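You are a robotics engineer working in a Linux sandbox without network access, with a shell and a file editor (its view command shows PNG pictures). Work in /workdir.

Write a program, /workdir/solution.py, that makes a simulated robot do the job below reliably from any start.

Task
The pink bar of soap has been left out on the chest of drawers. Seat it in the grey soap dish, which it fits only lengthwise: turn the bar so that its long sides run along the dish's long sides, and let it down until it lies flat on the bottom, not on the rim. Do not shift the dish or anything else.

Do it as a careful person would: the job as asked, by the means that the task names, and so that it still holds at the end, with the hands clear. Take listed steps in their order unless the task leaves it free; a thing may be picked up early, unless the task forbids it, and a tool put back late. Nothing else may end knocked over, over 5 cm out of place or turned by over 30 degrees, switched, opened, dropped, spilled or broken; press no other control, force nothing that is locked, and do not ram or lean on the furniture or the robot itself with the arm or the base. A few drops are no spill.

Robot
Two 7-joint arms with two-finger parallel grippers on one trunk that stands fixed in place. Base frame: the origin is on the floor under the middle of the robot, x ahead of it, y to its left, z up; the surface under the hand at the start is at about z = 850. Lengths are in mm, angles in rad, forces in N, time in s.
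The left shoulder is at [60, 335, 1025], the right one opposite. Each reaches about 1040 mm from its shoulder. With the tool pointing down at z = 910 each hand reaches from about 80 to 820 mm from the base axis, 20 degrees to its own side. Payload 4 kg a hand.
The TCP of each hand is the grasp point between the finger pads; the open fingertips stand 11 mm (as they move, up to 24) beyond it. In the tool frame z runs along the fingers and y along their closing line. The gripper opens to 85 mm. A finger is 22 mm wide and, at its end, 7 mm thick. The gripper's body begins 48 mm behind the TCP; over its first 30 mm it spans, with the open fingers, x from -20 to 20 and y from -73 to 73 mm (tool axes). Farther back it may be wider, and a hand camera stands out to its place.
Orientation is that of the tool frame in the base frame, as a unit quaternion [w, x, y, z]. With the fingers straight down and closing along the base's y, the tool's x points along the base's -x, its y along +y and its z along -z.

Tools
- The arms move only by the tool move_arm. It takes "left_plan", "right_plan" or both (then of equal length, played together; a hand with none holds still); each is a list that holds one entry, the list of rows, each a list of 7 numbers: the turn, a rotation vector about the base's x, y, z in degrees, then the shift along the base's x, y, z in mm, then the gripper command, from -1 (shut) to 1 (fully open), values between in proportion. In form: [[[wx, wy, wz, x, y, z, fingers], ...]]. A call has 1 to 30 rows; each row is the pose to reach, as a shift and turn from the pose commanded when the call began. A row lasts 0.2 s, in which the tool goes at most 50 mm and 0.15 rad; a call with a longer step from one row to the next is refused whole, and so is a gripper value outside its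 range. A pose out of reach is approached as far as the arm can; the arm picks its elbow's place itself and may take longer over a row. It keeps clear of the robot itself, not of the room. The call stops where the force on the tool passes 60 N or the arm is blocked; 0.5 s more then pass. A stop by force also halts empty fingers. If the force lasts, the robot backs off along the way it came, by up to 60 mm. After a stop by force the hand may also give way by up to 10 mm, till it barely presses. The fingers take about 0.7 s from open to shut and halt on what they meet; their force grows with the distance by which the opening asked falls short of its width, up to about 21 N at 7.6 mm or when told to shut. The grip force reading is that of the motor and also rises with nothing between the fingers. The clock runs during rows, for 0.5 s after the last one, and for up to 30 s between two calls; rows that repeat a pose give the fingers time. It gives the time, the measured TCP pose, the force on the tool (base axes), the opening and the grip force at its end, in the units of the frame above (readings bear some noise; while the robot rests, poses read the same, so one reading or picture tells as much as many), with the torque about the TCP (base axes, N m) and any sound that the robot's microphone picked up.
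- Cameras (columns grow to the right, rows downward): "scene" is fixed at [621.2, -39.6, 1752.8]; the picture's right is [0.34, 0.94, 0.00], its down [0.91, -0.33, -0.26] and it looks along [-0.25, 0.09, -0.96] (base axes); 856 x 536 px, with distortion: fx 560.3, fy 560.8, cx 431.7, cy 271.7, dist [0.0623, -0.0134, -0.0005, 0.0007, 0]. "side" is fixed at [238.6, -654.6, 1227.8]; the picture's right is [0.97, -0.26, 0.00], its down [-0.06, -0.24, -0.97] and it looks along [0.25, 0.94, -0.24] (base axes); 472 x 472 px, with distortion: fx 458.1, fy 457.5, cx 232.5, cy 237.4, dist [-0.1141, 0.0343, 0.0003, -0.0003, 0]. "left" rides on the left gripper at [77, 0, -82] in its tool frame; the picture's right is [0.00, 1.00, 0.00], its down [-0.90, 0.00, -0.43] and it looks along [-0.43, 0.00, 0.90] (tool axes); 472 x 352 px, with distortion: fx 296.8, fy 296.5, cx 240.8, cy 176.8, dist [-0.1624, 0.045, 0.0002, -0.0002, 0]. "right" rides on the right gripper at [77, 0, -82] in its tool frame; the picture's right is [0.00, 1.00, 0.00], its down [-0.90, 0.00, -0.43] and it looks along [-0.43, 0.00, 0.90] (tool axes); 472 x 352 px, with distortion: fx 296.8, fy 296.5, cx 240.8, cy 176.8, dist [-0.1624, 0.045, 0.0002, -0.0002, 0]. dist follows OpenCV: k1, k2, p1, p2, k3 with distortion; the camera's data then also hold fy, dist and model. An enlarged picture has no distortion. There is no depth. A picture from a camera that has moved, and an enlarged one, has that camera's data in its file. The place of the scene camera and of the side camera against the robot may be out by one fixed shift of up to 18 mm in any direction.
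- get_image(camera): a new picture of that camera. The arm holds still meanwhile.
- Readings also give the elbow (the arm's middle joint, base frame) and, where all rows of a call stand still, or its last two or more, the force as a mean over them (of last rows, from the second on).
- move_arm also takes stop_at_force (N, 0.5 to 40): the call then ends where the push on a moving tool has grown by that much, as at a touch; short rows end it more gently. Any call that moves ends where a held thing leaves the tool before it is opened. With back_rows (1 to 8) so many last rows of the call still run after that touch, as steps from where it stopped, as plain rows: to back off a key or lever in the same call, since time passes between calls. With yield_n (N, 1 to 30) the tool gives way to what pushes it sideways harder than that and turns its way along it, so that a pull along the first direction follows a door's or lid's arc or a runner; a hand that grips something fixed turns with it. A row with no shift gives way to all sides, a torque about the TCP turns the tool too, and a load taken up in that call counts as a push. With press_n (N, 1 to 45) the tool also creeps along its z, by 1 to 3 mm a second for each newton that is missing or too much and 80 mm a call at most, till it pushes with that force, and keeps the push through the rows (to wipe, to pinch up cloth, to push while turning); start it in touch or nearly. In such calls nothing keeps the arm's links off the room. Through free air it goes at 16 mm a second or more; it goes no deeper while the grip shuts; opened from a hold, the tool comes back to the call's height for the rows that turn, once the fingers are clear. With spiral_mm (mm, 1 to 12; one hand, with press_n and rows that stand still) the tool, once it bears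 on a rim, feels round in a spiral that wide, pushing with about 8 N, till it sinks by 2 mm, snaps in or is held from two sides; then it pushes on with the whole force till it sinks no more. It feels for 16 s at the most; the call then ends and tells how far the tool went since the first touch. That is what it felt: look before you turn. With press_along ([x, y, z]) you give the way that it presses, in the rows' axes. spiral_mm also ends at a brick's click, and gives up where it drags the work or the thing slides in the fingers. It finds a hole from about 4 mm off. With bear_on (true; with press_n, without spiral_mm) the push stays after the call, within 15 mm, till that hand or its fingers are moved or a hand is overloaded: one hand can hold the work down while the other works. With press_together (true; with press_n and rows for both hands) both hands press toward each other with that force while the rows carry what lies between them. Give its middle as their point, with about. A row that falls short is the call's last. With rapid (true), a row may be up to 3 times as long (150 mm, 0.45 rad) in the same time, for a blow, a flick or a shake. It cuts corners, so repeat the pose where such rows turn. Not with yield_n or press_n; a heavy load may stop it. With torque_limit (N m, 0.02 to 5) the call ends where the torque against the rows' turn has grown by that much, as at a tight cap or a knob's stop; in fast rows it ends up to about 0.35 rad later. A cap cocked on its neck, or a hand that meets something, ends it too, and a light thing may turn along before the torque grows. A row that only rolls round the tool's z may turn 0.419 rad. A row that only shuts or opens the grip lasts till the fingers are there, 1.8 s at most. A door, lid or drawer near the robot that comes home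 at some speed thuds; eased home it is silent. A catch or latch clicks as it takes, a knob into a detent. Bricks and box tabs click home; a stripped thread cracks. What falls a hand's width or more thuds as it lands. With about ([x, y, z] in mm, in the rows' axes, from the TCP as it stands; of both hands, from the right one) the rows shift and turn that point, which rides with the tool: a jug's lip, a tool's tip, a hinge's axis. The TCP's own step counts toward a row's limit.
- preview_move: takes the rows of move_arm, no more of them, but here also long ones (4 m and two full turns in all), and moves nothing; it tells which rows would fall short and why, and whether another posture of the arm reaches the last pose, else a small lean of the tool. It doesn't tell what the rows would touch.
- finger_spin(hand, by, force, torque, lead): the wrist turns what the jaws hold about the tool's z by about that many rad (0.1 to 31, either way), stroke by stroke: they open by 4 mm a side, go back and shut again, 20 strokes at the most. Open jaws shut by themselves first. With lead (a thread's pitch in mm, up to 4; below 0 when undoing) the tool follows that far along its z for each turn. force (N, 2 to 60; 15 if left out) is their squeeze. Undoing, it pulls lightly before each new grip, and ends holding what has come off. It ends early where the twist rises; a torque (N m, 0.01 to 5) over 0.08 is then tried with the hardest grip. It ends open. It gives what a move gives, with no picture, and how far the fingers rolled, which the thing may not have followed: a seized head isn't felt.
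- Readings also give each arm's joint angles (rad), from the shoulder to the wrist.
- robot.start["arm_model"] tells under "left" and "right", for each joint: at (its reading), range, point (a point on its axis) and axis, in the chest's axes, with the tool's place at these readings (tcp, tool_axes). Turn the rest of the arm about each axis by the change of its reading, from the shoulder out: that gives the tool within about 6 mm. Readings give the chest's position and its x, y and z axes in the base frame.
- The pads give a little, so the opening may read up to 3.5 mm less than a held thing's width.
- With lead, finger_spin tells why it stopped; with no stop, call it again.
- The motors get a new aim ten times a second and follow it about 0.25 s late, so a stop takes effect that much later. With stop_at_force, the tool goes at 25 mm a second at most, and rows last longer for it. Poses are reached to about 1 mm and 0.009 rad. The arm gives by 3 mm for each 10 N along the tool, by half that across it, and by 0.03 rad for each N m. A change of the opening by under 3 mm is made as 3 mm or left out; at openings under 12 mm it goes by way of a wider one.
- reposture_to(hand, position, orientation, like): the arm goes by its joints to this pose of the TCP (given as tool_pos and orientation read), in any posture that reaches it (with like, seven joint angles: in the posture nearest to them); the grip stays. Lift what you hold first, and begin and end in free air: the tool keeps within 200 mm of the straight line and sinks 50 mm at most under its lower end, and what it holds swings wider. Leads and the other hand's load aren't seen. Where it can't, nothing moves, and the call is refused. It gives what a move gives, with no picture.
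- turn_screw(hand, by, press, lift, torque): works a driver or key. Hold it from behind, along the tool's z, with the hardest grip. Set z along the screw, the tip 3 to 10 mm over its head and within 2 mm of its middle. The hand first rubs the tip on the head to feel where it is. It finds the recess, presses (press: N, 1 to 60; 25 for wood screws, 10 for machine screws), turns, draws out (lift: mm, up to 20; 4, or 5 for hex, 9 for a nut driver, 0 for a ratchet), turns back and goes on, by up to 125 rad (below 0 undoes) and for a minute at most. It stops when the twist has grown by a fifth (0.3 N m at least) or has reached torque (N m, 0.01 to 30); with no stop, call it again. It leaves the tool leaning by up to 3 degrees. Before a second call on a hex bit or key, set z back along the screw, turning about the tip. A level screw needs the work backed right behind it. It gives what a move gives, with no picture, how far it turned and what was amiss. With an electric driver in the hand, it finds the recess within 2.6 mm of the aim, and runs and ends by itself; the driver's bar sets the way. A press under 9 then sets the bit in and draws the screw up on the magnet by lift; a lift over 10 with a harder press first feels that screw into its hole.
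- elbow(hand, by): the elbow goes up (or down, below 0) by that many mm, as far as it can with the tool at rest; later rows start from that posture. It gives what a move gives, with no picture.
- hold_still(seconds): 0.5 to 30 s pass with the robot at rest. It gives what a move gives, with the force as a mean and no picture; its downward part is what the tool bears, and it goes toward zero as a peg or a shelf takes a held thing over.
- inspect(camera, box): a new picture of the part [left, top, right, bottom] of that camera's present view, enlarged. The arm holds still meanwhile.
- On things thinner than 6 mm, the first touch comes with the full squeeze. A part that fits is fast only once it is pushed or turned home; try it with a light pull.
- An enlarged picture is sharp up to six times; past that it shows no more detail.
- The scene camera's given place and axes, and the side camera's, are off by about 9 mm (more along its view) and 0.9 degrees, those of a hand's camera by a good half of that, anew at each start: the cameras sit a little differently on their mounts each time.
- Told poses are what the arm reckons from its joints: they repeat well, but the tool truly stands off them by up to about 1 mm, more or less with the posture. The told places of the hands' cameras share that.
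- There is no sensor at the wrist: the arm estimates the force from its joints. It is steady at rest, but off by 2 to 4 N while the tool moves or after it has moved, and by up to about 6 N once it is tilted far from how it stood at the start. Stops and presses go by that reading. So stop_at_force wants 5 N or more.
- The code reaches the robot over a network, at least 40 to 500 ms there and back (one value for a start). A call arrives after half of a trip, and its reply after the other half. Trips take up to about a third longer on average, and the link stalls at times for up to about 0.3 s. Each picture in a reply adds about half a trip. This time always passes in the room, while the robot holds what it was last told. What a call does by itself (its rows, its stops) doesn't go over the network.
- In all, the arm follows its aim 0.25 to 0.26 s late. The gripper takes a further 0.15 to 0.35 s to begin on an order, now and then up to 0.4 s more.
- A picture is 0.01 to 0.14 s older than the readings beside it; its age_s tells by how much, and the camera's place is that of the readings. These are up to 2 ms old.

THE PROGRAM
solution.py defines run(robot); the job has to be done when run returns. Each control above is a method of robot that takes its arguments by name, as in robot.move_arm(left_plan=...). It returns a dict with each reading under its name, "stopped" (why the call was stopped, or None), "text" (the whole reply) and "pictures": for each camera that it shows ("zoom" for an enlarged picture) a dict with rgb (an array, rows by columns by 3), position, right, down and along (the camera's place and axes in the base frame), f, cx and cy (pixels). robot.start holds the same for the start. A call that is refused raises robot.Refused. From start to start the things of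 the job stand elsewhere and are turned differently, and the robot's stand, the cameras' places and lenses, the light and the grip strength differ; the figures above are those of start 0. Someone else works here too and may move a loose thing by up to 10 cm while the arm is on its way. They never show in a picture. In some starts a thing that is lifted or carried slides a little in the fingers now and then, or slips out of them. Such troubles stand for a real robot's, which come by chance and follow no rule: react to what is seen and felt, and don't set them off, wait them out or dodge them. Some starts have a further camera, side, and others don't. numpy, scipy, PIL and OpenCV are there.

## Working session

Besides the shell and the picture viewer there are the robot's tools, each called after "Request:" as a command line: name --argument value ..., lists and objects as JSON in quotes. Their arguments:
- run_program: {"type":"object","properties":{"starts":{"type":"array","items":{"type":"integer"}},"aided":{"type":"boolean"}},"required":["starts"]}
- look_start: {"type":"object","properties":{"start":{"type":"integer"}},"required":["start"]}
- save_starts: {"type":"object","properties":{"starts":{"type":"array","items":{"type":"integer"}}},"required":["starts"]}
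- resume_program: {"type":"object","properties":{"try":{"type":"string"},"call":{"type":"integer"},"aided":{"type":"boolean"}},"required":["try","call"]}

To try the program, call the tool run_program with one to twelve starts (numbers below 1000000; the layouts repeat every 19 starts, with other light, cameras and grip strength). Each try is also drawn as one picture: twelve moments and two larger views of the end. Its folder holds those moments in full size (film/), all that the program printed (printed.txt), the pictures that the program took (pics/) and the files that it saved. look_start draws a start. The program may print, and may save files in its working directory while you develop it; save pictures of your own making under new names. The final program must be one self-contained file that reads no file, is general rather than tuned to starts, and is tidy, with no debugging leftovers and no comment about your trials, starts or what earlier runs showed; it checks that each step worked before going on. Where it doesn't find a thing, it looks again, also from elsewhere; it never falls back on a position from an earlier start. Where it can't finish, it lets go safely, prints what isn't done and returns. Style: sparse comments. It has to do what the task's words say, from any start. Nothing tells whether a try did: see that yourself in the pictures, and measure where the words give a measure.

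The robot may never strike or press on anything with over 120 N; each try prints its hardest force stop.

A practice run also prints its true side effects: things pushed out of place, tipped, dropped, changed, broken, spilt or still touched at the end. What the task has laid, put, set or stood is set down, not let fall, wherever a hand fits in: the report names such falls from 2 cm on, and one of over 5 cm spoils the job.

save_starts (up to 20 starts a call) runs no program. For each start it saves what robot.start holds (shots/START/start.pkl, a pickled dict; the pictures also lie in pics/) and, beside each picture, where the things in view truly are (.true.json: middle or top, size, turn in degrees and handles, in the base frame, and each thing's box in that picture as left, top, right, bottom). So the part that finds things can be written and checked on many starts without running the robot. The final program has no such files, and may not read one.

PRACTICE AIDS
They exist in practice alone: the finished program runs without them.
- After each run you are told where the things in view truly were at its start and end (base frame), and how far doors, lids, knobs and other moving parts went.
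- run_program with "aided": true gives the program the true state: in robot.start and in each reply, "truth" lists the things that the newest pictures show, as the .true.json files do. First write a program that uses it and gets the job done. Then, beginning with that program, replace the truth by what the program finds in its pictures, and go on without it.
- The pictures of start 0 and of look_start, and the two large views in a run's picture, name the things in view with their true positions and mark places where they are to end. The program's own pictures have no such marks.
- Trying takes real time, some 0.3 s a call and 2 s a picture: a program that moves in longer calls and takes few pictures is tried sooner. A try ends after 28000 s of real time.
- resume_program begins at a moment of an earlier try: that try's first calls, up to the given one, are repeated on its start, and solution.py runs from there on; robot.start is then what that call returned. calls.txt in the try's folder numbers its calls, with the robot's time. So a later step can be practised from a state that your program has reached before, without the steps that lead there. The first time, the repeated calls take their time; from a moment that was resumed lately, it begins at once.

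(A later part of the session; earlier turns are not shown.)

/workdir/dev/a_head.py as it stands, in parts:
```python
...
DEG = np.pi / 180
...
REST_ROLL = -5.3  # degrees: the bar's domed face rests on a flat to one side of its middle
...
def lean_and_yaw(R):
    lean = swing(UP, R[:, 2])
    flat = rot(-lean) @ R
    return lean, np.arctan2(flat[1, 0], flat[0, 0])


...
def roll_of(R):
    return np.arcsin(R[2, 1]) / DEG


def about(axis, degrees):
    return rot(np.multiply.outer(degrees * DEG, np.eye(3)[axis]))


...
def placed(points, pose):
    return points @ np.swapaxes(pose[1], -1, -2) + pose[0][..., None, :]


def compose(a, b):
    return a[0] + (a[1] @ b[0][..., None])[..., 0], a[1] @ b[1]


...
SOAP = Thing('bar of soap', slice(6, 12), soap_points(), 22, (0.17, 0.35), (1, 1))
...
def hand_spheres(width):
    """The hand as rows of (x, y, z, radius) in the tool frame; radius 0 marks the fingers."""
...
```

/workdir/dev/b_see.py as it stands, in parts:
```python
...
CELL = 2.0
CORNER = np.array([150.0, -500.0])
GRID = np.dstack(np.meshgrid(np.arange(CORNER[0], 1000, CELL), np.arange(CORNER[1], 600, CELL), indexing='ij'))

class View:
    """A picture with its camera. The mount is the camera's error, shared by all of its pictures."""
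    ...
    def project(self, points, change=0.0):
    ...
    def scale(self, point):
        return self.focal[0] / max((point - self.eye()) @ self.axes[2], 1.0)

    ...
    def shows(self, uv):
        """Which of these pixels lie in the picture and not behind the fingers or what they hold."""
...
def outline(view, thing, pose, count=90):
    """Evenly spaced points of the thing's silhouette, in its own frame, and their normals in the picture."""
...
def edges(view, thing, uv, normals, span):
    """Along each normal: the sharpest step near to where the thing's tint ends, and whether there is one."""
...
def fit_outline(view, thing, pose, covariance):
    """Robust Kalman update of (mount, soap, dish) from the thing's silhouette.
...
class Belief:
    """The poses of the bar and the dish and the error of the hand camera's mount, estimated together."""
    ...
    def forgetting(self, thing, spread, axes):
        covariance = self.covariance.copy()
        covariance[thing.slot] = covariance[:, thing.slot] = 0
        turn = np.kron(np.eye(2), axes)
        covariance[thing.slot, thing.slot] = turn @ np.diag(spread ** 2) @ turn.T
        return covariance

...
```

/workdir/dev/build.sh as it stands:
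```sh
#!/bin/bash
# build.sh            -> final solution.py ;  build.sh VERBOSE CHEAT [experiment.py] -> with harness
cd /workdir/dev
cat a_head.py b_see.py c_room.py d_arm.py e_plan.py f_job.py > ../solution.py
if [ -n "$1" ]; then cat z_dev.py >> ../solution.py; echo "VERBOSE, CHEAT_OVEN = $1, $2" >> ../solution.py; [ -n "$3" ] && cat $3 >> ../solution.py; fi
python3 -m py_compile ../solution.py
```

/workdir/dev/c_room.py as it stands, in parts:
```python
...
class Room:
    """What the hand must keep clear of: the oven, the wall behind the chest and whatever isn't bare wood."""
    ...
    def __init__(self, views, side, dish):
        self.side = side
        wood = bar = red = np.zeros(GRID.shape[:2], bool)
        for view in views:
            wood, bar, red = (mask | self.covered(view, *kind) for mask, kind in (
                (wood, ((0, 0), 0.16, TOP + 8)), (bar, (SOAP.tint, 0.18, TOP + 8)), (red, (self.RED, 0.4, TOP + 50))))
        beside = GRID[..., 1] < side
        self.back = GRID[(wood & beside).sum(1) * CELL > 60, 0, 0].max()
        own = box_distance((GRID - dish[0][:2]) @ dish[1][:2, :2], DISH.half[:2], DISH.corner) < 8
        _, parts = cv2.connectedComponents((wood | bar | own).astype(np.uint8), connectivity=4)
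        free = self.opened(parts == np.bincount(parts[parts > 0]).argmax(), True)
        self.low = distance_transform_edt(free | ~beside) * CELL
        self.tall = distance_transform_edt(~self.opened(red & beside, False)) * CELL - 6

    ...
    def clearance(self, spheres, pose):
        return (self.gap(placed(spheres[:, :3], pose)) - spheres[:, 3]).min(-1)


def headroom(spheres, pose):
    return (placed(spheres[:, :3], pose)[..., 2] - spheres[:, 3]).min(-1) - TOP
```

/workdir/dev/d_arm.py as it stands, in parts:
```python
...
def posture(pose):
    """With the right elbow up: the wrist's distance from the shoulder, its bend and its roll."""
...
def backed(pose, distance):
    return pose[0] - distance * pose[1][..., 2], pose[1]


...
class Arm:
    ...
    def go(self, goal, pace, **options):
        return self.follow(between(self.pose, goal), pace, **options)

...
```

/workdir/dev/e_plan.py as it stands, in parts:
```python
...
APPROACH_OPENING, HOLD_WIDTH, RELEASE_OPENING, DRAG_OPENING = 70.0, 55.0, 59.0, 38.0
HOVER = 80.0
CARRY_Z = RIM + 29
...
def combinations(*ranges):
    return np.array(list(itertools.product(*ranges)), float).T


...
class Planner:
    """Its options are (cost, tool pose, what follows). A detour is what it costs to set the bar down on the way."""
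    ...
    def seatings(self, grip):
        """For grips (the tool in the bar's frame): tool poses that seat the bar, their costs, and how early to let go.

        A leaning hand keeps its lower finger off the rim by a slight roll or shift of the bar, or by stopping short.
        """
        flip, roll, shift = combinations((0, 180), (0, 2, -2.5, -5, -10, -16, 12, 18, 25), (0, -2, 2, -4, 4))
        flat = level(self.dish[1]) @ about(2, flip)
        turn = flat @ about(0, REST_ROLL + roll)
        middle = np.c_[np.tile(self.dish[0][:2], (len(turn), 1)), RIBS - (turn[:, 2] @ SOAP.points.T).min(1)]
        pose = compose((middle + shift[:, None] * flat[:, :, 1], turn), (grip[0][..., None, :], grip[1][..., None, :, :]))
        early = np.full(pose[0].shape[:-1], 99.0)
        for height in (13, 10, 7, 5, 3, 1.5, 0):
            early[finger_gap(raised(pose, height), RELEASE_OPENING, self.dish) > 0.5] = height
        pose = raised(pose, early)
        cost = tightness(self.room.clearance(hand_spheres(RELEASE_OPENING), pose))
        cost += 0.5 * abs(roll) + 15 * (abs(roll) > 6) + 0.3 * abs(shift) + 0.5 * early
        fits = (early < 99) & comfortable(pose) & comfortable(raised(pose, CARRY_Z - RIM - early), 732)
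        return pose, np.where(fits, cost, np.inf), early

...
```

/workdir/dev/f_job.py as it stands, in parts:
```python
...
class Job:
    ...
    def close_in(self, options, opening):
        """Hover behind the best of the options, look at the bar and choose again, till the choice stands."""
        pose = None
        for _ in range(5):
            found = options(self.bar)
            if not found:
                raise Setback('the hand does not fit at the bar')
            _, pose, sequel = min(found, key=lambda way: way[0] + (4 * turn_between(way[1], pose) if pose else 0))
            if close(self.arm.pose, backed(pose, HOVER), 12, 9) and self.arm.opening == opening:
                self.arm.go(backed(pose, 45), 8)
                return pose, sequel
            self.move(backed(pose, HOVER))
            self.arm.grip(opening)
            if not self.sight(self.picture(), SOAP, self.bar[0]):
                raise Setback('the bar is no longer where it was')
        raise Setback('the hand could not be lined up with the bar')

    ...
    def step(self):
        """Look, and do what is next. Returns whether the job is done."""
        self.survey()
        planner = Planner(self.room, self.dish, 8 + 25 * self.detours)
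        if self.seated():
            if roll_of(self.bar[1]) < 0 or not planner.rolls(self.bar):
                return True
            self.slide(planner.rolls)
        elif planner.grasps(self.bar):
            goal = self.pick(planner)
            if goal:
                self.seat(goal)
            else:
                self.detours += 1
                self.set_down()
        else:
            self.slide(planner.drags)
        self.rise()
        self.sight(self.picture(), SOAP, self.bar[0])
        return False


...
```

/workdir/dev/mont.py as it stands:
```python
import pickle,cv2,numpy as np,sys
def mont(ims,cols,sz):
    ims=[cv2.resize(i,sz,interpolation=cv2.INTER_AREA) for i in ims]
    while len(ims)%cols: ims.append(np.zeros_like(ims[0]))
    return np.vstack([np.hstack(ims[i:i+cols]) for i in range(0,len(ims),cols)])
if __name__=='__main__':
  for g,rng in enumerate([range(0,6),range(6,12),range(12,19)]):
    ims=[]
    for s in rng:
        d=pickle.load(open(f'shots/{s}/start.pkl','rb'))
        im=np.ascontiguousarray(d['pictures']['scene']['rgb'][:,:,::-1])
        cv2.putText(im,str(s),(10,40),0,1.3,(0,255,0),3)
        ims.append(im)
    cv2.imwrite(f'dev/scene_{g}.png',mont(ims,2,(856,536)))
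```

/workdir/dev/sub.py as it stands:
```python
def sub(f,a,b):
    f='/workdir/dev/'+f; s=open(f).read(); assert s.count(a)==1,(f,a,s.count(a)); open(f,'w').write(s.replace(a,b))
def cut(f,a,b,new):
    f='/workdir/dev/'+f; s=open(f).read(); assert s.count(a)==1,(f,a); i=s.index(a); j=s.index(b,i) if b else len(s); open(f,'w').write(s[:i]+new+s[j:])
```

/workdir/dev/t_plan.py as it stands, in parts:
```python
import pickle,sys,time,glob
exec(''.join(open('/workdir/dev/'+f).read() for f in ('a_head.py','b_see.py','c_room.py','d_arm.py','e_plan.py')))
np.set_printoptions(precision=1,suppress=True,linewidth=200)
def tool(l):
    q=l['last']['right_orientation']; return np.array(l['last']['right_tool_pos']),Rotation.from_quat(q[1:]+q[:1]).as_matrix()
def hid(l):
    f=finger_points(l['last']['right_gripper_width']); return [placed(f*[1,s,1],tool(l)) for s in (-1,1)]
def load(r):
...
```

View /workdir/dev/m.png

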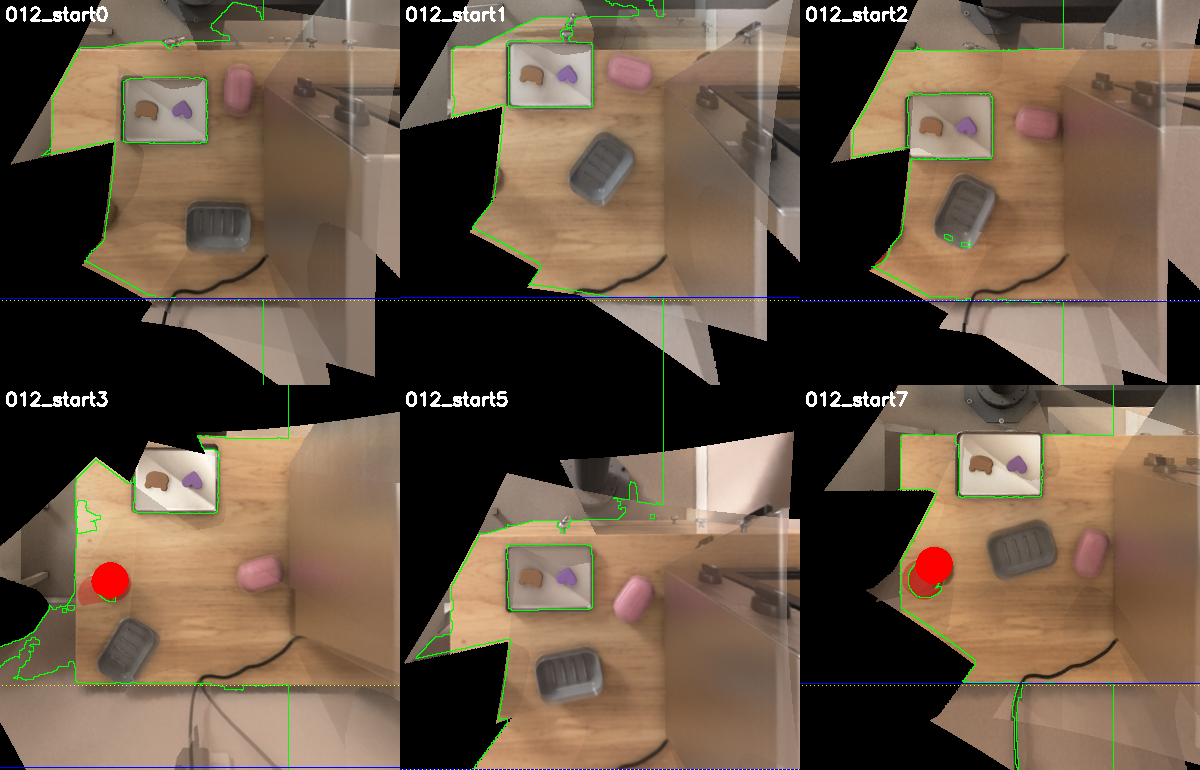

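```bash
cd /workdir/dev; python3 - <<'E'
from sub import *
sub('c_room.py','''        self.back = GRID[(wood & beside).sum(1) * CELL > 60, 0, 0].max()
''','')
sub('c_room.py','''        self.low = distance''','''        strip = beside & (GRID[..., 1] > side - 250)
        ended = ((free & strip).sum(1) * CELL < 40) & (GRID[:, 0, 0] > dish[0][0])
        self.back = GRID[ended, 0, 0].min(initial=GRID[-1, 0, 0])
        self.low = distance''')
sub('b_see.py','np.arange(CORNER[0], 1000, CELL)','np.arange(CORNER[0], 1060, CELL)')
sub('e_plan.py','HOVER = 80.0','HOVER = 55.0')
sub('f_job.py','self.arm.go(backed(pose, 45), 8)','self.arm.go(backed(pose, 35), 8)')
E
cd ..; python3 dev/t_plan.py runs/012_*; cat > /tmp/t5.py <<'E'
import sys; sys.path.insert(0,'dev')
from t_plan import *
views,least,y0,bar,dish,L=load('runs/012_start5'); room=Room(views,y0,dish); P=Planner(room,dish,8)
grips,awk,seats,sc,_=P.grips
flip,pitch,roll=combinations((0,180),range(-40,25,8),range(-16,17,4))
poses=compose(bar,grips); sp=hand_spheres(70)
print(bar[0],roll_of(bar[1]),lean_and_yaw(bar[1])[1]/DEG)
cl=room.clearance(sp,poses); hr=headroom(sp,poses); st=posture(backed(poses,HOVER))
for i in range(len(flip)):
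    if hr[i]>0 and st[0][i]<740 and cl[i]>-8: print(flip[i],pitch[i],roll[i],'cl %.0f hr %.1f st %.0f q7 %.2f seat %.1f'%(cl[i],hr[i],st[0][i],st[2][i],sc[i].min()))
print('good seats',[(flip[i],pitch[i],roll[i],round(sc[i].min(),1)) for i in np.argsort(sc.min(1))[:12]].__repr__().replace('np.float64',''))
E
python3 /tmp/t5.py
```

```text
runs/012_start0 back 828.0 grasps 0 direct 0 ease inf seat min 0.0 0.5s drags 387 7.5 [ -1.3 -10.2  -0.1] 45 1.2s
runs/012_start1 back 826.0 grasps 23 direct 23 ease 1.5 seat min 0.0 0.4s best direct True rests 27 [375.   55.5 865. ] 74 ease 1.5 0.1s
runs/012_start2 back 836.0 grasps 18 direct 18 ease 3.3 seat min 0.0 0.5s best direct True rests 63 [496.5  43.7 865. ] -100 ease 0.7 0.2s
runs/012_start3 back 840.0 grasps 20 direct 20 ease 3.5 seat min 0.6 0.5s best direct True rests 235 [612.2  91.9 865. ] -74 ease 3.5 0.7s
runs/012_start5 back 1030.0 grasps 3 direct 0 ease 17.8 seat min 4.7 0.5s best direct False rests 8 [695.8  34.1 865. ] -65 ease 15.3 0.1s
runs/012_start7 back 828.0 grasps 0 direct 0 ease inf seat min 0.0 0.5s drags 405 4.8 [ 78.9 -50.2   0.2] 15 1.2s
[655.1  63.  865.2] -4.662183622418905 -35.41150384757657
0.0 -8.0 12.0 cl 4 hr 3.7 st 724 q7 2.03 seat 27.2
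0.0 0.0 16.0 cl -1 hr 0.0 st 680 q7 1.99 seat 28.1
180.0 -8.0 12.0 cl -5 hr 3.7 st 686 q7 -1.29 seat 27.2
180.0 0.0 8.0 cl -3 hr 9.6 st 728 q7 -1.20 seat 26.0
180.0 0.0 12.0 cl 2 hr 4.7 st 704 q7 -1.18 seat 27.2
180.0 0.0 16.0 cl 4 hr 0.0 st 680 q7 -1.15 seat 28.1
180.0 8.0 12.0 cl 5 hr 3.7 st 724 q7 -1.12 seat 27.2
good seats [((0.0), (0.0), (-12.0), (4.7)), ((180.0), (0.0), (-12.0), (4.7)), ((180.0), (-24.0), (-8.0), (4.7)), ((0.0), (24.0), (-8.0), (4.7)), ((0.0), (0.0), (-8.0), (5.4)), ((180.0), (0.0), (-8.0), (5.4)), ((0.0), (8.0), (-4.0), (5.6)), ((0.0), (16.0), (-8.0), (5.6)), ((180.0), (-8.0), (-4.0), (5.6)), ((180.0), (-16.0), (-8.0), (5.6)), ((0.0), (8.0), (-12.0), (5.7)), ((180.0), (-8.0), (-12.0), (5.7))]
```

```bash
cd /workdir/dev; python3 - <<'E'
from sub import *
sub('e_plan.py','''        flip, roll, shift = combinations((0, 180), (0, 2, -2.5, -5, -10, -16, 12, 18, 25), (0, -2, 2, -4, 4))
''','''        flip, mirror, extra, shift = combinations((0, 180), (0, 1), (0, -2, 2.5, 5, 10, 16), (0, -2, 2, -4, 4))
''')
sub('e_plan.py','turn = flat @ about(0, REST_ROLL + roll)','turn = flat @ about(0, (REST_ROLL - extra) * (1 - 2 * mirror))')
sub('e_plan.py','cost += 0.5 * abs(roll) + 15 * (abs(roll) > 6) + 0.3','cost += 7 * mirror + 0.5 * abs(extra) + 6 * (extra > 5) + 0.3')
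sub('f_job.py','8 + 25 * self.detours','14 + 25 * self.detours')
E
cd ..; sed -i 's/Planner(room,dish,8)/Planner(room,dish,14)/' dev/t_plan.py; python3 dev/t_plan.py runs/012_start5; dev/build.sh 2 1
```

```text
runs/012_start5 back 1030.0 grasps 3 direct 3 ease 17.2 seat min 4.7 0.8s best direct True rests 8 [695.8  34.1 865. ] -65 ease 13.5 0.1s
```

Request:
run_program --starts '[24,26,4,6,8,9]' --aided true

```text
start 24: the program ran to its end; ended at 69 s after 47 calls; force stops 0; side effects: none; picture: runs/013_start24/film.png
truly, at the start (base frame, mm): bar of soap middle [657.0, 64.0, 865.0], turned -36.0 degrees; soap dish middle [798.0, -62.0, 862.0], turned 101.0 degrees; mini oven temperature dial middle [583.0, 159.0, 1042.0], turned to -0.0 degrees (shut 0.0, open 270.0); mini oven timer dial middle [583.0, 159.0, 944.0], turned to 0.0 degrees (shut 0.0, open 270.0); polymer clay bear middle [615.0, -135.0, 857.0], turned -100.0 degrees; mini oven door middle [597.0, 379.0, 993.0], turned to -0.0 degrees (shut 0.0, open 88.0); small baking tin middle [614.0, -100.0, 857.0], turned 90.0 degrees; polymer clay heart middle [613.0, -65.0, 857.0], turned -100.0 degrees; dial middle [814.0, -230.0, 898.0], turned to 0.0 degrees (shut 0.0, open 355.0)
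truly, at the end (base frame, mm): bar of soap middle [804.0, -61.0, 874.0], turned -79.0 degrees; soap dish middle [797.0, -62.0, 862.0], turned 101.0 degrees; dial middle [814.0, -230.0, 898.0], turned to 0.0 degrees (shut 0.0, open 355.0); kitchen timer middle [814.0, -230.0, 867.0], turned -90.0 degrees; polymer clay bear middle [615.0, -135.0, 857.0], turned -100.0 degrees; small baking tin middle [614.0, -100.0, 857.0], turned 90.0 degrees; polymer clay heart middle [613.0, -65.0, 857.0], turned -100.0 degrees; mini oven plug middle [1038.0, -50.0, 1050.0], turned -90.0 degrees; mini oven temperature dial middle [583.0, 159.0, 1042.0], turned to -0.0 degrees (shut 0.0, open 270.0); mini oven timer dial middle [583.0, 159.0, 944.0], turned to 0.0 degrees (shut 0.0, open 270.0); mini oven door middle [597.0, 379.0, 993.0], turned to -0.0 degrees (shut 0.0, open 88.0); mini oven cord middle [993.0, 23.0, 890.0]
truly, parts that move: mini oven temperature dial turns from 0 (shut) to 270 (open) degrees: -0 at the start, -0 to -0 on the way, -0 at the end; mini oven timer dial turns from 0 (shut) to 270 (open) degrees: 0 at the start, 0 to 0 on the way, 0 at the end; mini oven door turns from 0 (shut) to 88 (open) degrees: -0 at the start, -0 to -0 on the way, -0 at the end; dial turns from 0 (shut) to 355 (open) degrees: 0 at the start, 0 to 0 on the way, 0 at the end; top chest drawer slides from 0 (shut) to 393 (open) mm: 0 at the start, 0 to 0 on the way, 0 at the end; second chest drawer slides from 0 (shut) to 393 (open) mm: 0 at the start, 0 to 0 on the way, 0 at the end
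  pick t34 w 54.7 [657  64 902] y-36 t0 [798 -62 862] y101 t0
  seat t49 w 59.2 [804 -61 874] y-79 t0 [797 -62 862] y101 t0
The bar of soap lies flat in the dish.
cpu 6

start 26: the program ran to its end; ended at 87 s after 73 calls; force stops 0; side effects: none; picture: runs/013_start26/film.png
truly, at the start (base frame, mm): bar of soap middle [561.0, 178.0, 865.0], turned -20.0 degrees; soap dish middle [555.0, 44.0, 862.0], turned 106.0 degrees; mini oven temperature dial middle [383.0, 259.0, 1042.0], turned to -0.0 degrees (shut 0.0, open 270.0); mini oven timer dial middle [383.0, 259.0, 944.0], turned to 0.0 degrees (shut 0.0, open 270.0); mini oven door middle [397.0, 479.0, 993.0], turned to -0.0 degrees (shut 0.0, open 88.0); polymer clay bear middle [390.0, -35.0, 857.0], turned -100.0 degrees; small baking tin middle [389.0, 0.0, 857.0], turned 90.0 degrees; polymer clay heart middle [388.0, 35.0, 857.0], turned -100.0 degrees; dial middle [589.0, -130.0, 898.0], turned to 0.0 degrees (shut 0.0, open 355.0); kitchen timer middle [589.0, -130.0, 867.0], turned -90.0 degrees
truly, at the end (base frame, mm): bar of soap middle [555.0, 46.0, 874.0], turned -75.0 degrees; soap dish middle [555.0, 44.0, 862.0], turned 106.0 degrees; mini oven temperature dial middle [383.0, 259.0, 1042.0], turned to -0.0 degrees (shut 0.0, open 270.0); dial middle [589.0, -130.0, 898.0], turned to 0.0 degrees (shut 0.0, open 355.0); mini oven door middle [397.0, 479.0, 993.0], turned to -0.0 degrees (shut 0.0, open 88.0); kitchen timer middle [589.0, -130.0, 867.0], turned -90.0 degrees; polymer clay bear middle [390.0, -35.0, 857.0], turned -100.0 degrees; mini oven timer dial middle [383.0, 259.0, 944.0], turned to 0.0 degrees (shut 0.0, open 270.0); small baking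 tin middle [389.0, 0.0, 857.0], turned 90.0 degrees; polymer clay heart middle [388.0, 35.0, 857.0], turned -100.0 degrees; mini oven cord middle [793.0, 123.0, 890.0]
truly, parts that move: mini oven temperature dial turns from 0 (shut) to 270 (open) degrees: -0 at the start, -0 to -0 on the way, -0 at the end; mini oven timer dial turns from 0 (shut) to 270 (open) degrees: 0 at the start, 0 to 0 on the way, 0 at the end; mini oven door turns from 0 (shut) to 88 (open) degrees: -0 at the start, -0 to -0 on the way, -0 at the end; dial turns from 0 (shut) to 355 (open) degrees: 0 at the start, 0 to 0 on the way, 0 at the end; top chest drawer slides from 0 (shut) to 393 (open) mm: 0 at the start, 0 to 0 on the way, 0 at the end; second chest drawer slides from 0 (shut) to 393 (open) mm: 0 at the start, 0 to 0 on the way, 0 at the end
  slide t34 w 38.2 [635 134 865] y-9 t11 [555  44 862] y106 t0
  pick t62 w 54.0 [635 134 902] y-9 t11 [555  44 862] y106 t0
  seat t77 w 58.7 [555  46 874] y-75 t0 [555  44 862] y106 t0
The bar of soap lies flat in the dish.
cpu 12

start 4: the program ran to its end; ended at 65 s after 51 calls; force stops 0; side effects: none; picture: runs/013_start4/film.png
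truly, at the start (base frame, mm): bar of soap middle [449.0, 93.0, 865.0], turned -20.0 degrees; soap dish middle [586.0, -57.0, 862.0], turned -31.0 degrees; mini oven temperature dial middle [383.0, 208.0, 1042.0], turned to -0.0 degrees (shut 0.0, open 270.0); mini oven timer dial middle [383.0, 208.0, 944.0], turned to 0.0 degrees (shut 0.0, open 270.0); mini oven door middle [397.0, 429.0, 993.0], turned to -0.0 degrees (shut 0.0, open 88.0); polymer clay bear middle [392.0, -85.0, 857.0], turned -100.0 degrees; small baking tin middle [391.0, -50.0, 857.0], turned 90.0 degrees; polymer clay heart middle [390.0, -15.0, 857.0], turned -100.0 degrees; dial middle [591.0, -180.0, 898.0], turned to 0.0 degrees (shut 0.0, open 355.0); kitchen timer middle [591.0, -180.0, 867.0], turned -90.0 degrees; top chest drawer middle [510.0, 200.0, 721.0], slid to 0.0 (shut 0.0, open 393.0)
truly, at the end (base frame, mm): bar of soap middle [587.0, -57.0, 874.0], turned -31.0 degrees; soap dish middle [586.0, -57.0, 862.0], turned -31.0 degrees; dial middle [591.0, -180.0, 898.0], turned to 0.0 degrees (shut 0.0, open 355.0); mini oven door middle [397.0, 429.0, 993.0], turned to -0.0 degrees (shut 0.0, open 88.0); kitchen timer middle [591.0, -180.0, 867.0], turned -90.0 degrees; mini oven temperature dial middle [383.0, 208.0, 1042.0], turned to -0.0 degrees (shut 0.0, open 270.0); mini oven plug middle [838.0, 0.0, 1050.0], turned -90.0 degrees; polymer clay bear middle [392.0, -85.0, 857.0], turned -100.0 degrees; mini oven timer dial middle [383.0, 208.0, 944.0], turned to 0.0 degrees (shut 0.0, open 270.0); small baking tin middle [391.0, -50.0, 857.0], turned 90.0 degrees; polymer clay heart middle [390.0, -15.0, 857.0], turned -100.0 degrees; mini oven cord middle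 [793.0, 72.0, 890.0]
truly, parts that move: mini oven temperature dial turns from 0 (shut) to 270 (open) degrees: -0 at the start, -0 to -0 on the way, -0 at the end; mini oven timer dial turns from 0 (shut) to 270 (open) degrees: 0 at the start, 0 to 0 on the way, 0 at the end; mini oven door turns from 0 (shut) to 88 (open) degrees: -0 at the start, -0 to -0 on the way, -0 at the end; dial turns from 0 (shut) to 355 (open) degrees: 0 at the start, 0 to 0 on the way, 0 at the end; top chest drawer slides from 0 (shut) to 393 (open) mm: 0 at the start, 0 to 0 on the way, 0 at the end; second chest drawer slides from 0 (shut) to 393 (open) mm: 0 at the start, 0 to 0 on the way, 0 at the end
  pick t37 w 54.5 [533  69 902] y-17 t1 [586 -57 862] y-31 t0
  seat t50 w 59.6 [587 -57 874] y-31 t0 [586 -57 862] y-31 t0
The bar of soap lies flat in the dish.
cpu 7

start 6: the program ran to its end; ended at 57 s after 53 calls; force stops 0; side effects: none; picture: runs/013_start6/film.png
truly, at the start (base frame, mm): bar of soap middle [562.0, 324.0, 865.0], turned 73.0 degrees; soap dish middle [660.0, 150.0, 862.0], turned 90.0 degrees; mini oven temperature dial middle [433.0, 409.0, 1042.0], turned to -0.0 degrees (shut 0.0, open 270.0); mini oven timer dial middle [433.0, 409.0, 944.0], turned to 0.0 degrees (shut 0.0, open 270.0); polymer clay bear middle [531.0, 115.0, 857.0], turned -100.0 degrees; mini oven door middle [447.0, 629.0, 993.0], turned to -0.0 degrees (shut 0.0, open 88.0); small baking tin middle [530.0, 150.0, 857.0], turned 90.0 degrees; polymer clay heart middle [529.0, 185.0, 857.0], turned -100.0 degrees; dial middle [730.0, 20.0, 898.0], turned to 0.0 degrees (shut 0.0, open 355.0); kitchen timer middle [730.0, 20.0, 867.0], turned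 -90.0 degrees
truly, at the end (base frame, mm): bar of soap middle [661.0, 152.0, 874.0], turned 90.0 degrees; soap dish middle [660.0, 150.0, 862.0], turned 90.0 degrees; mini oven temperature dial middle [433.0, 409.0, 1042.0], turned to -0.0 degrees (shut 0.0, open 270.0); dial middle [730.0, 20.0, 898.0], turned to 0.0 degrees (shut 0.0, open 355.0); kitchen timer middle [730.0, 20.0, 867.0], turned -90.0 degrees; mini oven plug middle [888.0, 200.0, 1050.0], turned -90.0 degrees; polymer clay bear middle [531.0, 115.0, 857.0], turned -100.0 degrees; small baking tin middle [530.0, 150.0, 857.0], turned 90.0 degrees; mini oven timer dial middle [433.0, 409.0, 944.0], turned to 0.0 degrees (shut 0.0, open 270.0); polymer clay heart middle [529.0, 185.0, 857.0], turned -100.0 degrees; mini oven door middle [447.0, 629.0, 993.0], turned to -0.0 degrees (shut 0.0, open 88.0); mini oven cord middle [843.0, 272.0, 890.0]
truly, parts that move: mini oven temperature dial turns from 0 (shut) to 270 (open) degrees: -0 at the start, -0 to -0 on the way, -0 at the end; mini oven timer dial turns from 0 (shut) to 270 (open) degrees: 0 at the start, 0 to 0 on the way, 0 at the end; mini oven door turns from 0 (shut) to 88 (open) degrees: -0 at the start, -0 to -0 on the way, -0 at the end; dial turns from 0 (shut) to 355 (open) degrees: 0 at the start, 0 to 0 on the way, 0 at the end; top chest drawer slides from 0 (shut) to 393 (open) mm: 0 at the start, 0 to 0 on the way, 0 at the end; second chest drawer slides from 0 (shut) to 393 (open) mm: 0 at the start, 0 to 0 on the way, 0 at the end
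  pick t31 w 54.3 [511 320 902] y72 t0 [660 150 862] y90 t0
  seat t44 w 58.7 [661 152 874] y90 t0 [660 150 862] y90 t0
The bar of soap lies flat in the dish.
cpu 7

start 8: the program ran to its end; ended at 90 s after 78 calls; force stops 0; side effects: none; picture: runs/013_start8/film.png
truly, at the start (base frame, mm): bar of soap middle [537.0, 277.0, 865.0], turned 14.0 degrees; soap dish middle [653.0, 100.0, 862.0], turned 90.0 degrees; mini oven temperature dial middle [382.0, 359.0, 1042.0], turned to -0.0 degrees (shut 0.0, open 270.0); mini oven timer dial middle [382.0, 359.0, 944.0], turned to 0.0 degrees (shut 0.0, open 270.0); mini oven door middle [397.0, 579.0, 993.0], turned to -0.0 degrees (shut 0.0, open 88.0); polymer clay bear middle [524.0, 65.0, 857.0], turned -100.0 degrees; small baking tin middle [523.0, 100.0, 857.0], turned 90.0 degrees; polymer clay heart middle [522.0, 135.0, 857.0], turned -100.0 degrees; dial middle [723.0, -30.0, 898.0], turned to 0.0 degrees (shut 0.0, open 355.0); kitchen timer middle [723.0, -30.0, 867.0], turned -90.0 degrees; top chest drawer middle [510.0, 350.0, 721.0], slid to 0.0 (shut 0.0, open 393.0); mini oven plug middle [838.0, 150.0, 1050.0], turned -90.0 degrees
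truly, at the end (base frame, mm): bar of soap middle [652.0, 100.0, 874.0], turned 92.0 degrees; soap dish middle [652.0, 100.0, 862.0], turned 90.0 degrees; mini oven temperature dial middle [382.0, 359.0, 1042.0], turned to -0.0 degrees (shut 0.0, open 270.0); mini oven plug middle [838.0, 150.0, 1050.0], turned -90.0 degrees; dial middle [723.0, -30.0, 898.0], turned to 0.0 degrees (shut 0.0, open 355.0); kitchen timer middle [723.0, -30.0, 867.0], turned -90.0 degrees; mini oven timer dial middle [382.0, 359.0, 944.0], turned to 0.0 degrees (shut 0.0, open 270.0); polymer clay bear middle [524.0, 65.0, 857.0], turned -100.0 degrees; mini oven door middle [397.0, 579.0, 993.0], turned to -0.0 degrees (shut 0.0, open 88.0); small baking tin middle [523.0, 100.0, 857.0], turned 90.0 degrees; polymer clay heart middle [522.0, 135.0, 857.0], turned -100.0 degrees; mini oven cord middle [793.0, 223.0, 890.0]
truly, parts that move: mini oven temperature dial turns from 0 (shut) to 270 (open) degrees: -0 at the start, -0 to -0 on the way, -0 at the end; mini oven timer dial turns from 0 (shut) to 270 (open) degrees: 0 at the start, 0 to 0 on the way, 0 at the end; mini oven door turns from 0 (shut) to 88 (open) degrees: -0 at the start, -0 to -0 on the way, -0 at the end; dial turns from 0 (shut) to 355 (open) degrees: 0 at the start, 0 to 0 on the way, 0 at the end; top chest drawer slides from 0 (shut) to 393 (open) mm: 0 at the start, 0 to 0 on the way, 0 at the end; second chest drawer slides from 0 (shut) to 393 (open) mm: 0 at the start, 0 to 0 on the way, 0 at the end
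  slide t35 w 38.0 [574 245 865] y14 t11 [653 100 862] y90 t0
  pick t62 w 54.3 [575 245 902] y14 t10 [653 100 862] y90 t0
  seat t78 w 58.9 [652 100 874] y92 t0 [652 100 862] y90 t0
The bar of soap lies flat in the dish.
cpu 16

start 9: the program ran to its end; ended at 50 s after 46 calls; force stops 0; side effects: none; picture: runs/013_start9/film.png
truly, at the start (base frame, mm): bar of soap middle [667.0, 71.0, 865.0], turned -17.0 degrees; soap dish middle [652.0, -50.0, 862.0], turned 90.0 degrees; mini oven temperature dial middle [383.0, 209.0, 1042.0], turned to -0.0 degrees (shut 0.0, open 270.0); mini oven timer dial middle [383.0, 209.0, 944.0], turned to 0.0 degrees (shut 0.0, open 270.0); polymer clay bear middle [523.0, -85.0, 857.0], turned -100.0 degrees; small baking tin middle [522.0, -50.0, 857.0], turned 90.0 degrees; mini oven door middle [397.0, 429.0, 993.0], turned to -0.0 degrees (shut 0.0, open 88.0); polymer clay heart middle [521.0, -15.0, 857.0], turned -100.0 degrees; dial middle [722.0, -180.0, 898.0], turned to 0.0 degrees (shut 0.0, open 355.0); kitchen timer middle [722.0, -180.0, 867.0], turned -90.0 degrees; mini oven plug middle [838.0, 0.0, 1050.0], turned -90.0 degrees; top chest drawer middle [510.0, 200.0, 721.0], slid to 0.0 (shut 0.0, open 393.0)
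truly, at the end (base frame, mm): bar of soap middle [650.0, -51.0, 874.0], turned -89.0 degrees; soap dish middle [652.0, -50.0, 862.0], turned 90.0 degrees; polymer clay heart middle [521.0, -15.0, 857.0], turned -100.0 degrees; small baking tin middle [522.0, -50.0, 857.0], turned 90.0 degrees; polymer clay bear middle [523.0, -85.0, 857.0], turned -100.0 degrees; dial middle [722.0, -180.0, 898.0], turned to 0.0 degrees (shut 0.0, open 355.0); kitchen timer middle [722.0, -180.0, 867.0], turned -90.0 degrees; mini oven cord middle [793.0, 73.0, 890.0]; mini oven plug middle [838.0, 0.0, 1050.0], turned -90.0 degrees; mini oven door middle [397.0, 429.0, 993.0], turned to -0.0 degrees (shut 0.0, open 88.0); mini oven temperature dial middle [383.0, 209.0, 1042.0], turned to -0.0 degrees (shut 0.0, open 270.0); top chest drawer middle [510.0, 200.0, 721.0], slid to 0.0 (shut 0.0, open 393.0); mini oven timer dial middle [383.0, 209.0, 944.0], turned to 0.0 degrees (shut 0.0, open 270.0)
truly, parts that move: mini oven temperature dial turns from 0 (shut) to 270 (open) degrees: -0 at the start, -0 to -0 on the way, -0 at the end; mini oven timer dial turns from 0 (shut) to 270 (open) degrees: 0 at the start, 0 to 0 on the way, 0 at the end; mini oven door turns from 0 (shut) to 88 (open) degrees: -0 at the start, -0 to -0 on the way, -0 at the end; dial turns from 0 (shut) to 355 (open) degrees: 0 at the start, 0 to 0 on the way, 0 at the end; top chest drawer slides from 0 (shut) to 393 (open) mm: 0 at the start, 0 to 0 on the way, 0 at the end; second chest drawer slides from 0 (shut) to 393 (open) mm: 0 at the start, 0 to 0 on the way, 0 at the end
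  pick t28 w 54.0 [668  71 903] y-18 t1 [652 -50 862] y90 t0
  seat t44 w 59.2 [650 -51 874] y-89 t0 [652 -50 862] y90 t0
Setback: there is no clear route.
  let_go t44 w 59.2 [650 -51 874] y-89 t0 [652 -50 862] y90 t0
Setback: there is no clear route.
  let_go t44 w 59.2 [650 -51 874] y-89 t0 [652 -50 862] y90 t0
Setback: there is no clear route.
  let_go t44 w 59.2 [650 -51 874] y-89 t0 [652 -50 862] y90 t0
Setback: there is no clear route.
  let_go t44 w 59.2 [650 -51 874] y-89 t0 [652 -50 862] y90 t0
Setback: there is no clear route.
  let_go t44 w 59.2 [650 -51 874] y-89 t0 [652 -50 862] y90 t0
Setback: there is no clear route.
  let_go t44 w 59.2 [650 -51 874] y-89 t0 [652 -50 862] y90 t0
Setback: there is no clear route.
  let_go t44 w 59.2 [650 -51 874] y-89 t0 [652 -50 862] y90 t0
Setback: there is no clear route.
  let_go t44 w 59.2 [650 -51 874] y-89 t0 [652 -50 862] y90 t0
Setback: there is no clear route.
  let_go t44 w 59.2 [650 -51 874] y-89 t0 [652 -50 862] y90 t0
Not done: the bar of soap was not seen lying flat in the dish.
cpu 10
```

```bash
cd /workdir; grep -A22 'pick t' runs/013_start24/full.txt | cut -c1-150; echo; grep -A22 'pick t' runs/013_start9/full.txt | cut -c1-150; python3 - <<'E'
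import pickle
L=pickle.load(open('runs/013_start9/log.pkl','rb')); print(L[-1]['last'])
E
tail -8 runs/013_start9/calls.txt | cut -c1-200
```

```text
  pick t34 w 54.7 [657  64 902] y-36 t0 [798 -62 862] y101 t0
    # held true [-0.7  0.1 12.7] est [-0.4  0.  11.7] [802 -61 902] y-79 t11 dish [798 -62 862] y101 t0
      mv 26 39.2 [798.5, -62.4, 914.1] [0.7, 0.7, -0.6] 54.7  q7 -1.67/-1.76
    right27 soap err [-0.3 -0.3 -0.7] 0.2 roll 3.9 pitch -1.0 /11 z 903
    right27 dish err [-0.6 -1.   0.2] -0.3 roll -0.2 pitch 0.2 /0 z 862
    # held true [-0.7  0.4 12. ] est [-0.4  0.  11.7] [801 -62 903] y-80 t9 dish [798 -62 862] y101 t0
      mv 28 41.3 [798.3, -63.2, 914.7] [1.3, 1.1, -0.4] 54.7  q7 -1.70/-1.77
    # held true [-1.5  0.5 12.4] est [-0.4  0.  11.7] [801 -61 880] y-79 t9 dish [798 -62 862] y101 t0
      mv 29 43.1 [798.4, -63.0, 892.1] [-0.9, 1.0, -0.1] 54.7  q7 -1.68/-1.76
      mv 30 44.7 [798.4, -63.0, 892.5] [-0.6, 1.0, 0.5] 59.2  q7 -1.68/-1.76
      mv 31 46.7 [794.6, -63.2, 907.6] [0.0, 1.2, 0.8] 59.2  q7 -1.69/-1.76
      mv 32 48.9 [779.7, -66.2, 960.7] [0.5, 1.0, 1.1] 59.2  q7 -1.69/-1.76
  seat t49 w 59.2 [804 -61 874] y-79 t0 [797 -62 862] y101 t0
    rightz34 soap err [-0.3 -0.6  1. ] 0.0 roll -4.7 pitch -0.1 /0 z 874
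      mv 37 55.5 [699.9, -117.1, 1084.9] [0.2, 1.0, -1.1] 59.2  q7 0.52/0.55
      mv 38 60.0 [621.1, -163.8, 1209.7] [-0.3, 0.6, 0.7] 59.2  q7 2.62/2.76
      mv 39 61.6 [621.0, -163.5, 1210.1] [-0.4, 0.8, 0.3] 85.3  q7 2.63/2.76
    rightz41 soap err [-0.3  0.2  1.1] -0.0 roll -5.0 pitch 0.2 /0 z 874
    rightz42 dish err [ 0.1 -0.3 -0. ] -0.3 roll -0.1 pitch -0.0 /0 z 862
      mv 44 66.9 [712.6, -174.7, 1167.1] [-1.6, 0.8, 0.5] 85.3  q7 1.50/1.60
    rightz46 soap err [-0.5 -0.1  1.1] -0.1 roll -5.1 pitch 0.2 /0 z 874
    rightz47 dish err [-0.2 -0.4 -0. ] -0.3 roll -0.0 pitch -0.0 /0 z 862
The bar of soap lies flat in the dish.

  pick t28 w 54.0 [668  71 903] y-18 t1 [652 -50 862] y90 t0
    # held true [-0.7  0.3 17. ] est [-0.7  0.  15.6] [650 -50 902] y-90 t3 dish [652 -50 862] y90 t0
      mv 26 34.1 [650.7, -46.0, 918.5] [-0.5, 0.0, -0.7] 53.5  q7 -2.03/-2.08
    right27 soap err [ 0.3  0.  -3. ] -0.7 roll -5.2 pitch -4.8 /3 z 903
    right27 dish err [ 0.4 -0.2 -0.2] -0.1 roll -0.0 pitch 0.2 /0 z 862
    # held true [-0.5 -0.  16.4] est [-1.3 -0.1 18.9] [648 -50 905] y-90 t7 dish [652 -50 862] y90 t0
      mv 29 36.1 [647.8, -44.6, 920.5] [-0.2, -1.6, -0.3] 53.5  q7 -2.04/-2.09
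    right30 soap err [ 0.3 -0.4 -3. ] -0.5 roll -3.3 pitch 0.1 /7 z 905
    right30 dish err [ 0.5 -0.  -0.4] -0.1 roll -0.0 pitch 0.1 /0 z 862
    # held true [-0.6  0.2 16.3] est [-1.3 -0.1 18.9] [648 -50 901] y-89 t7 dish [652 -50 862] y90 t0
      mv 31 37.6 [648.0, -44.8, 916.5] [-1.3, -0.8, -0.6] 53.5  q7 -2.04/-2.09
    # held true [-0.7  0.8 17.1] est [-1.3 -0.1 18.9] [648 -50 877] y-89 t7 dish [652 -50 862] y90 t0
      mv 32 39.3 [648.6, -44.6, 893.3] [0.4, -0.3, -0.3] 53.5  q7 -2.05/-2.12
      mv 33 40.8 [648.6, -44.9, 893.2] [0.3, -1.5, 0.5] 59.2  q7 -2.06/-2.13
      mv 34 42.6 [648.8, -39.6, 907.0] [0.3, -0.6, -1.1] 59.2  q7 -2.06/-2.10
      mv 35 43.8 [648.2, -33.4, 923.0] [0.2, -1.2, -0.5] 59.2  q7 -2.05/-2.06
  seat t44 w 59.2 [650 -51 874] y-89 t0 [652 -50 862] y90 t0
    rightz37 soap err [ 0.2 -0.5  0.7] -0.7 roll -3.7 pitch -0.1 /0 z 874
Setback: there is no clear route.
  let_go t44 w 59.2 [650 -51 874] y-89 t0 [652 -50 862] y90 t0
Setback: there is no clear route.
  let_go t44 w 59.2 [650 -51 874] y-89 t0 [652 -50 862] y90 t0
Setback: there is no clear route.
{'stopped': None, 'text': "time: 43.8\nleft_tool_pos: [229.9, 399.9, 1225.1]\nleft_orientation: [0.001, -0.001, 1.0, 0.0]\nleft_ft_force: [-2.3, 0.7, 0.4]\nleft_ft_torque: [-0.08, -0.44, -0.08]\nleft_gripper_width: 85.2\nleft_grip_force: 0.0\nleft_joint angles: [0.714, -0.401, 0.546, 1.518, 0.222, 1.962, 3.023]\nleft_elbow: [-58.0, 441.1, 1412.8]\nright_tool_pos: [648.2, -33.4, 923.0]\nright_orientation: [0.121, 0.698, -0.694, 0.131]\nright_ft_force: [0.2, -1.2, -0.5]\nright_ft_torque: [0.15, 0.0, 0.11]\nright_gripper_width: 59.2\nright_grip_force: 0.1\nright_joint angles: [0.609, 1.299, 0.332, 0.021, 0.003, 1.998, -2.054]\nright_elbow: [396.1, -102.0, 1136.0]\nright hand out of reach, approached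 as far as the arm can: row 3 (row 3: joint 4 at its end (1 is at the shoulder); short by 7.0 mm and 0.0 rad)\nright joints allow a turn about the tool's z of: [0.873, -5.061]\nchest position: [0.0, -0.1, 1024.8]\nchest axes: [[1.0, 0.0, 0.0], [0.0, 1.0, 0.0], [0.0, 0.0, 1.0]]", 'time': 43.8, 'left_tool_pos': [229.9, 399.9, 1225.1], 'left_orientation': [0.001, -0.001, 1.0, 0.0], 'left_ft_force': [-2.3, 0.7, 0.4], 'left_ft_torque': [-0.08, -0.44, -0.08], 'left_gripper_width': 85.2, 'left_grip_force': 0.0, 'left_joint angles': [0.714, -0.401, 0.546, 1.518, 0.222, 1.962, 3.023], 'left_elbow': [-58.0, 441.1, 1412.8], 'right_tool_pos': [648.2, -33.4, 923.0], 'right_orientation': [0.121, 0.698, -0.694, 0.131], 'right_ft_force': [0.2, -1.2, -0.5], 'right_ft_torque': [0.15, 0.0, 0.11], 'right_gripper_width': 59.2, 'right_grip_force': 0.1, 'right_joint angles': [0.609, 1.299, 0.332, 0.021, 0.003, 1.998, -2.054], 'right_elbow': [396.1, -102.0, 1136.0], 'right hand out of reach, approached as far as the arm can': 'row 3 (row 3: joint 4 at its end (1 is at the shoulder); short by 7.0 mm and 0.0 rad)', "right joints allow a turn about the tool's z of": [0.873, -5.061], 'chest position': [0.0, -0.1, 1024.8], 'chest axes': [[1.0, 0.0, 0.0], [0.0, 1.0, 0.0], [0.0, 0.0, 1.0]], 'truth': [{'name': 'bar of soap', 'centre': [650.0, -51.0, 874.0], 'size': [87.0, 57.0, 30.0], 'yaw': -89.0, 'tilt': 0, 'foot_top_z': [859.0, 889.0]}, {'name': 'soap dish', 'centre': [652.0, -50.0, 862.0], 'size': [125.0, 90.0, 24.0], 'yaw': 90.0, 'tilt': 0, 'foot_top_z': [850.0, 874.0]}, {'name': 'polymer clay heart', 'centre': [521.0, -15.0, 857.0], 'size': [40.0, 34.0, 6.0], 'yaw': -100.0, 'tilt': 0, 'foot_top_z': [854.0, 860.0]}, {'name': 'small baking tin', 'centre': [522.0, -50.0, 857.0], 'size': [170.0, 130.0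, 14.0], 'yaw': 90.0, 'tilt': 0, 'foot_top_z': [850.0, 864.0]}, {'name': 'polymer clay bear', 'centre': [523.0, -85.0, 857.0], 'size': [45.0, 37.0, 6.0], 'yaw': -100.0, 'tilt': 0, 'foot_top_z': [854.0, 860.0]}, {'name': 'dial', 'centre': [722.0, -180.0, 898.0], 'moves': 'turns', 'axis': [0.0, 0.0, -1.0], 'pivot': [722.0, -180.0, 889.0], 'now': 0.0, 'shut_open': [0.0, 355.0]}, {'name': 'kitchen timer', 'centre': [722.0, -180.0, 867.0], 'size': [62.0, 62.0, 34.0], 'yaw': -90.0, 'tilt': 0, 'foot_top_z': [850.0, 884.0]}, {'name': 'mini oven cord', 'centre': [793.0, 73.0, 890.0], 'corners': [[724.0, 220.0, 900.0], [822.0, -11.0, 893.0], [825.0, -8.0, 943.0], [724.0, 220.0, 900.0]], 'top_z': 1020.0}, {'name': 'mini oven plug', 'centre': [838.0, 0.0, 1050.0], 'size': [36.0, 40.0, 43.0], 'yaw': -90.0, 'tilt': 90, 'foot_top_z': [1030.0, 1070.0]}, {'name': 'mini oven door', 'centre': [397.0, 429.0, 993.0], 'handles': [[353.0, 433.0, 1088.0]], 'moves': 'turns', 'axis': [0.0, -1.0, 0.0], 'pivot': [397.0, 390.0, 872.0], 'now': -0.0, 'shut_open': [0.0, 88.0]}, {'name': 'mini oven temperature dial', 'centre': [383.0, 209.0, 1042.0], 'handles': [[384.0, 209.0, 1042.0]], 'moves': 'turns', 'axis': [1.0, 0.0, 0.0], 'pivot': [393.0, 209.0, 1042.0], 'now': -0.0, 'shut_open': [0.0, 270.0]}, {'name': 'top chest drawer', 'centre': [510.0, 200.0, 721.0], 'handles': [[318.0, 427.0, 742.0], [318.0, -27.0, 742.0]], 'moves': 'slides', 'axis': [-1.0, 0.0, 0.0], 'now': 0.0, 'shut_open': [0.0, 393.0]}, {'name': 'mini oven timer dial', 'centre': [383.0, 209.0, 944.0], 'handles': [[384.0, 209.0, 944.0]], 'moves': 'turns', 'axis': [1.0, 0.0, 0.0], 'pivot': [393.0, 209.0, 944.0], 'now': 0.0, 'shut_open': [0.0, 270.0]}]}
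39 45.1 s get_image
40 45.8 s get_image
41 46.5 s get_image
42 47.1 s get_image
43 47.8 s get_image
44 48.5 s get_image
45 49.1 s get_image
46 49.8 s get_image
```

```bash
cd /workdir; cat > dev/t_hand.py <<'E'
import sys; sys.path.insert(0,'dev')
from t_plan import *
from mont import mont
ims=[]
for r in sys.argv[1:]:
    L=pickle.load(open(r+'/log.pkl','rb'))
    l=[l for l in L if l['held'] is not None and l['tag'].startswith('right')][0]
    v=View(l['pic'],l['mount'],hid(l)); exp=compose(tool(l),l['held']); B=Belief(); B.covariance[:6,:6]=np.diag(np.r_[.3,.3,.5,[.1*DEG]*3]**2)
    t=[t for t in l['truth'] if t['name']=='bar of soap'][0]
    out=[]
    for sp in (B.GRIPPED,B.SLIPPED):
        ch,cov,vis,fit=fit_outline(v,SOAP,exp,B.forgetting(SOAP,sp,exp[1])); out.append(f"{ch[6:9]@exp[1]} {ch[9:12]@exp[1]/DEG} vis {vis:.2f} fit {fit:.2f}")
    print(r[5:],(exp[0]-t['centre'])@exp[1],*out,sep=' | ')
    im=cv2.resize(np.ascontiguousarray(l['pic']['rgb'][:,:,::-1]),None,fx=2,fy=2,interpolation=cv2.INTER_CUBIC)
    pts,nor=outline(v,SOAP,exp); uv=v.project(placed(pts,exp)); f,st=edges(v,SOAP,uv,nor,2*v.scale(exp[0])); vis=v.shows(uv)
    for a,b,s,w in zip(uv,f,st,vis):
        if w:
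            cv2.circle(im,tuple((2*a+.5).round().astype(int)),1,(0,255,0),-1)
            if s: cv2.circle(im,tuple((2*b+.5).round().astype(int)),1,(255,0,0),-1)
    ims.append(im[160:,270:690])
cv2.imwrite('dev/m.png',mont(ims,4,(420,544)))
E
python3 dev/t_hand.py runs/013_* runs/012_start3 runs/012_start7
```

```text
013_start24 | [ 1.2 -0.4 -0. ] | [-0.9 -0.1 -0.5] [-1.2  1.  -0.1] vis 0.71 fit 0.69 | [-1.7  0.2 -2.1] [-0.6  3.1  0.8] vis 0.71 fit 0.70
013_start26 | [-0.5 -0.4  2.3] | [-0.1  0.8 -0.8] [1.  0.6 0.2] vis 0.72 fit 0.50 | [ 2.   0.4 -5.8] [ 0.7 -4.6  0.5] vis 0.73 fit 0.71
013_start4 | [ 0.6 -0.8  0.4] | [-0.1  0.3 -1. ] [-0.3 -0.1 -0. ] vis 0.72 fit 0.61 | [ 0.2  0.6 -3. ] [-0.2 -2.5 -0.5] vis 0.73 fit 0.70
013_start6 | [-3.9 -0.2 -0.1] | [ 1.   0.6 -0.5] [-0.4 -0.  -0. ] vis 0.51 fit 0.42 | [ 2.1  1.  -2.2] [-0.   3.5  0.6] vis 0.52 fit 0.50
013_start8 | [-0.7 -0.3  1.6] | [-0.   0.4 -0.5] [-0.4 -0.1  0.1] vis 0.69 fit 0.50 | [ 0.4  0.1 -3.4] [-0.8  8.1 -0.4] vis 0.68 fit 0.62
013_start9 | [-0.4  0.3  0.3] | [ 0.4  0.5 -0.5] [-0.3 -0.1 -0.1] vis 0.70 fit 0.58 | [ 0.3  0.4 -3.2] [ 0.2  5.1 -0.3] vis 0.71 fit 0.68
012_start3 | [-0.2  0.4  0.6] | [-0.2 -0.  -0.4] [ 0.1 -0.3  0.1] vis 0.58 fit 0.58 | [-1.1 -0.1 -1.2] [ 0.1 -6.   0.2] vis 0.57 fit 0.56
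012_start7 | [-0.5 -0.1  0.6] | [ 0.9  0.3 -0.8] [-2.  -0.3  0.5] vis 0.72 fit 0.68 | [ 1.9  0.6 -2.9] [-1.6 -2.4 -0.3] vis 0.73 fit 0.72
```

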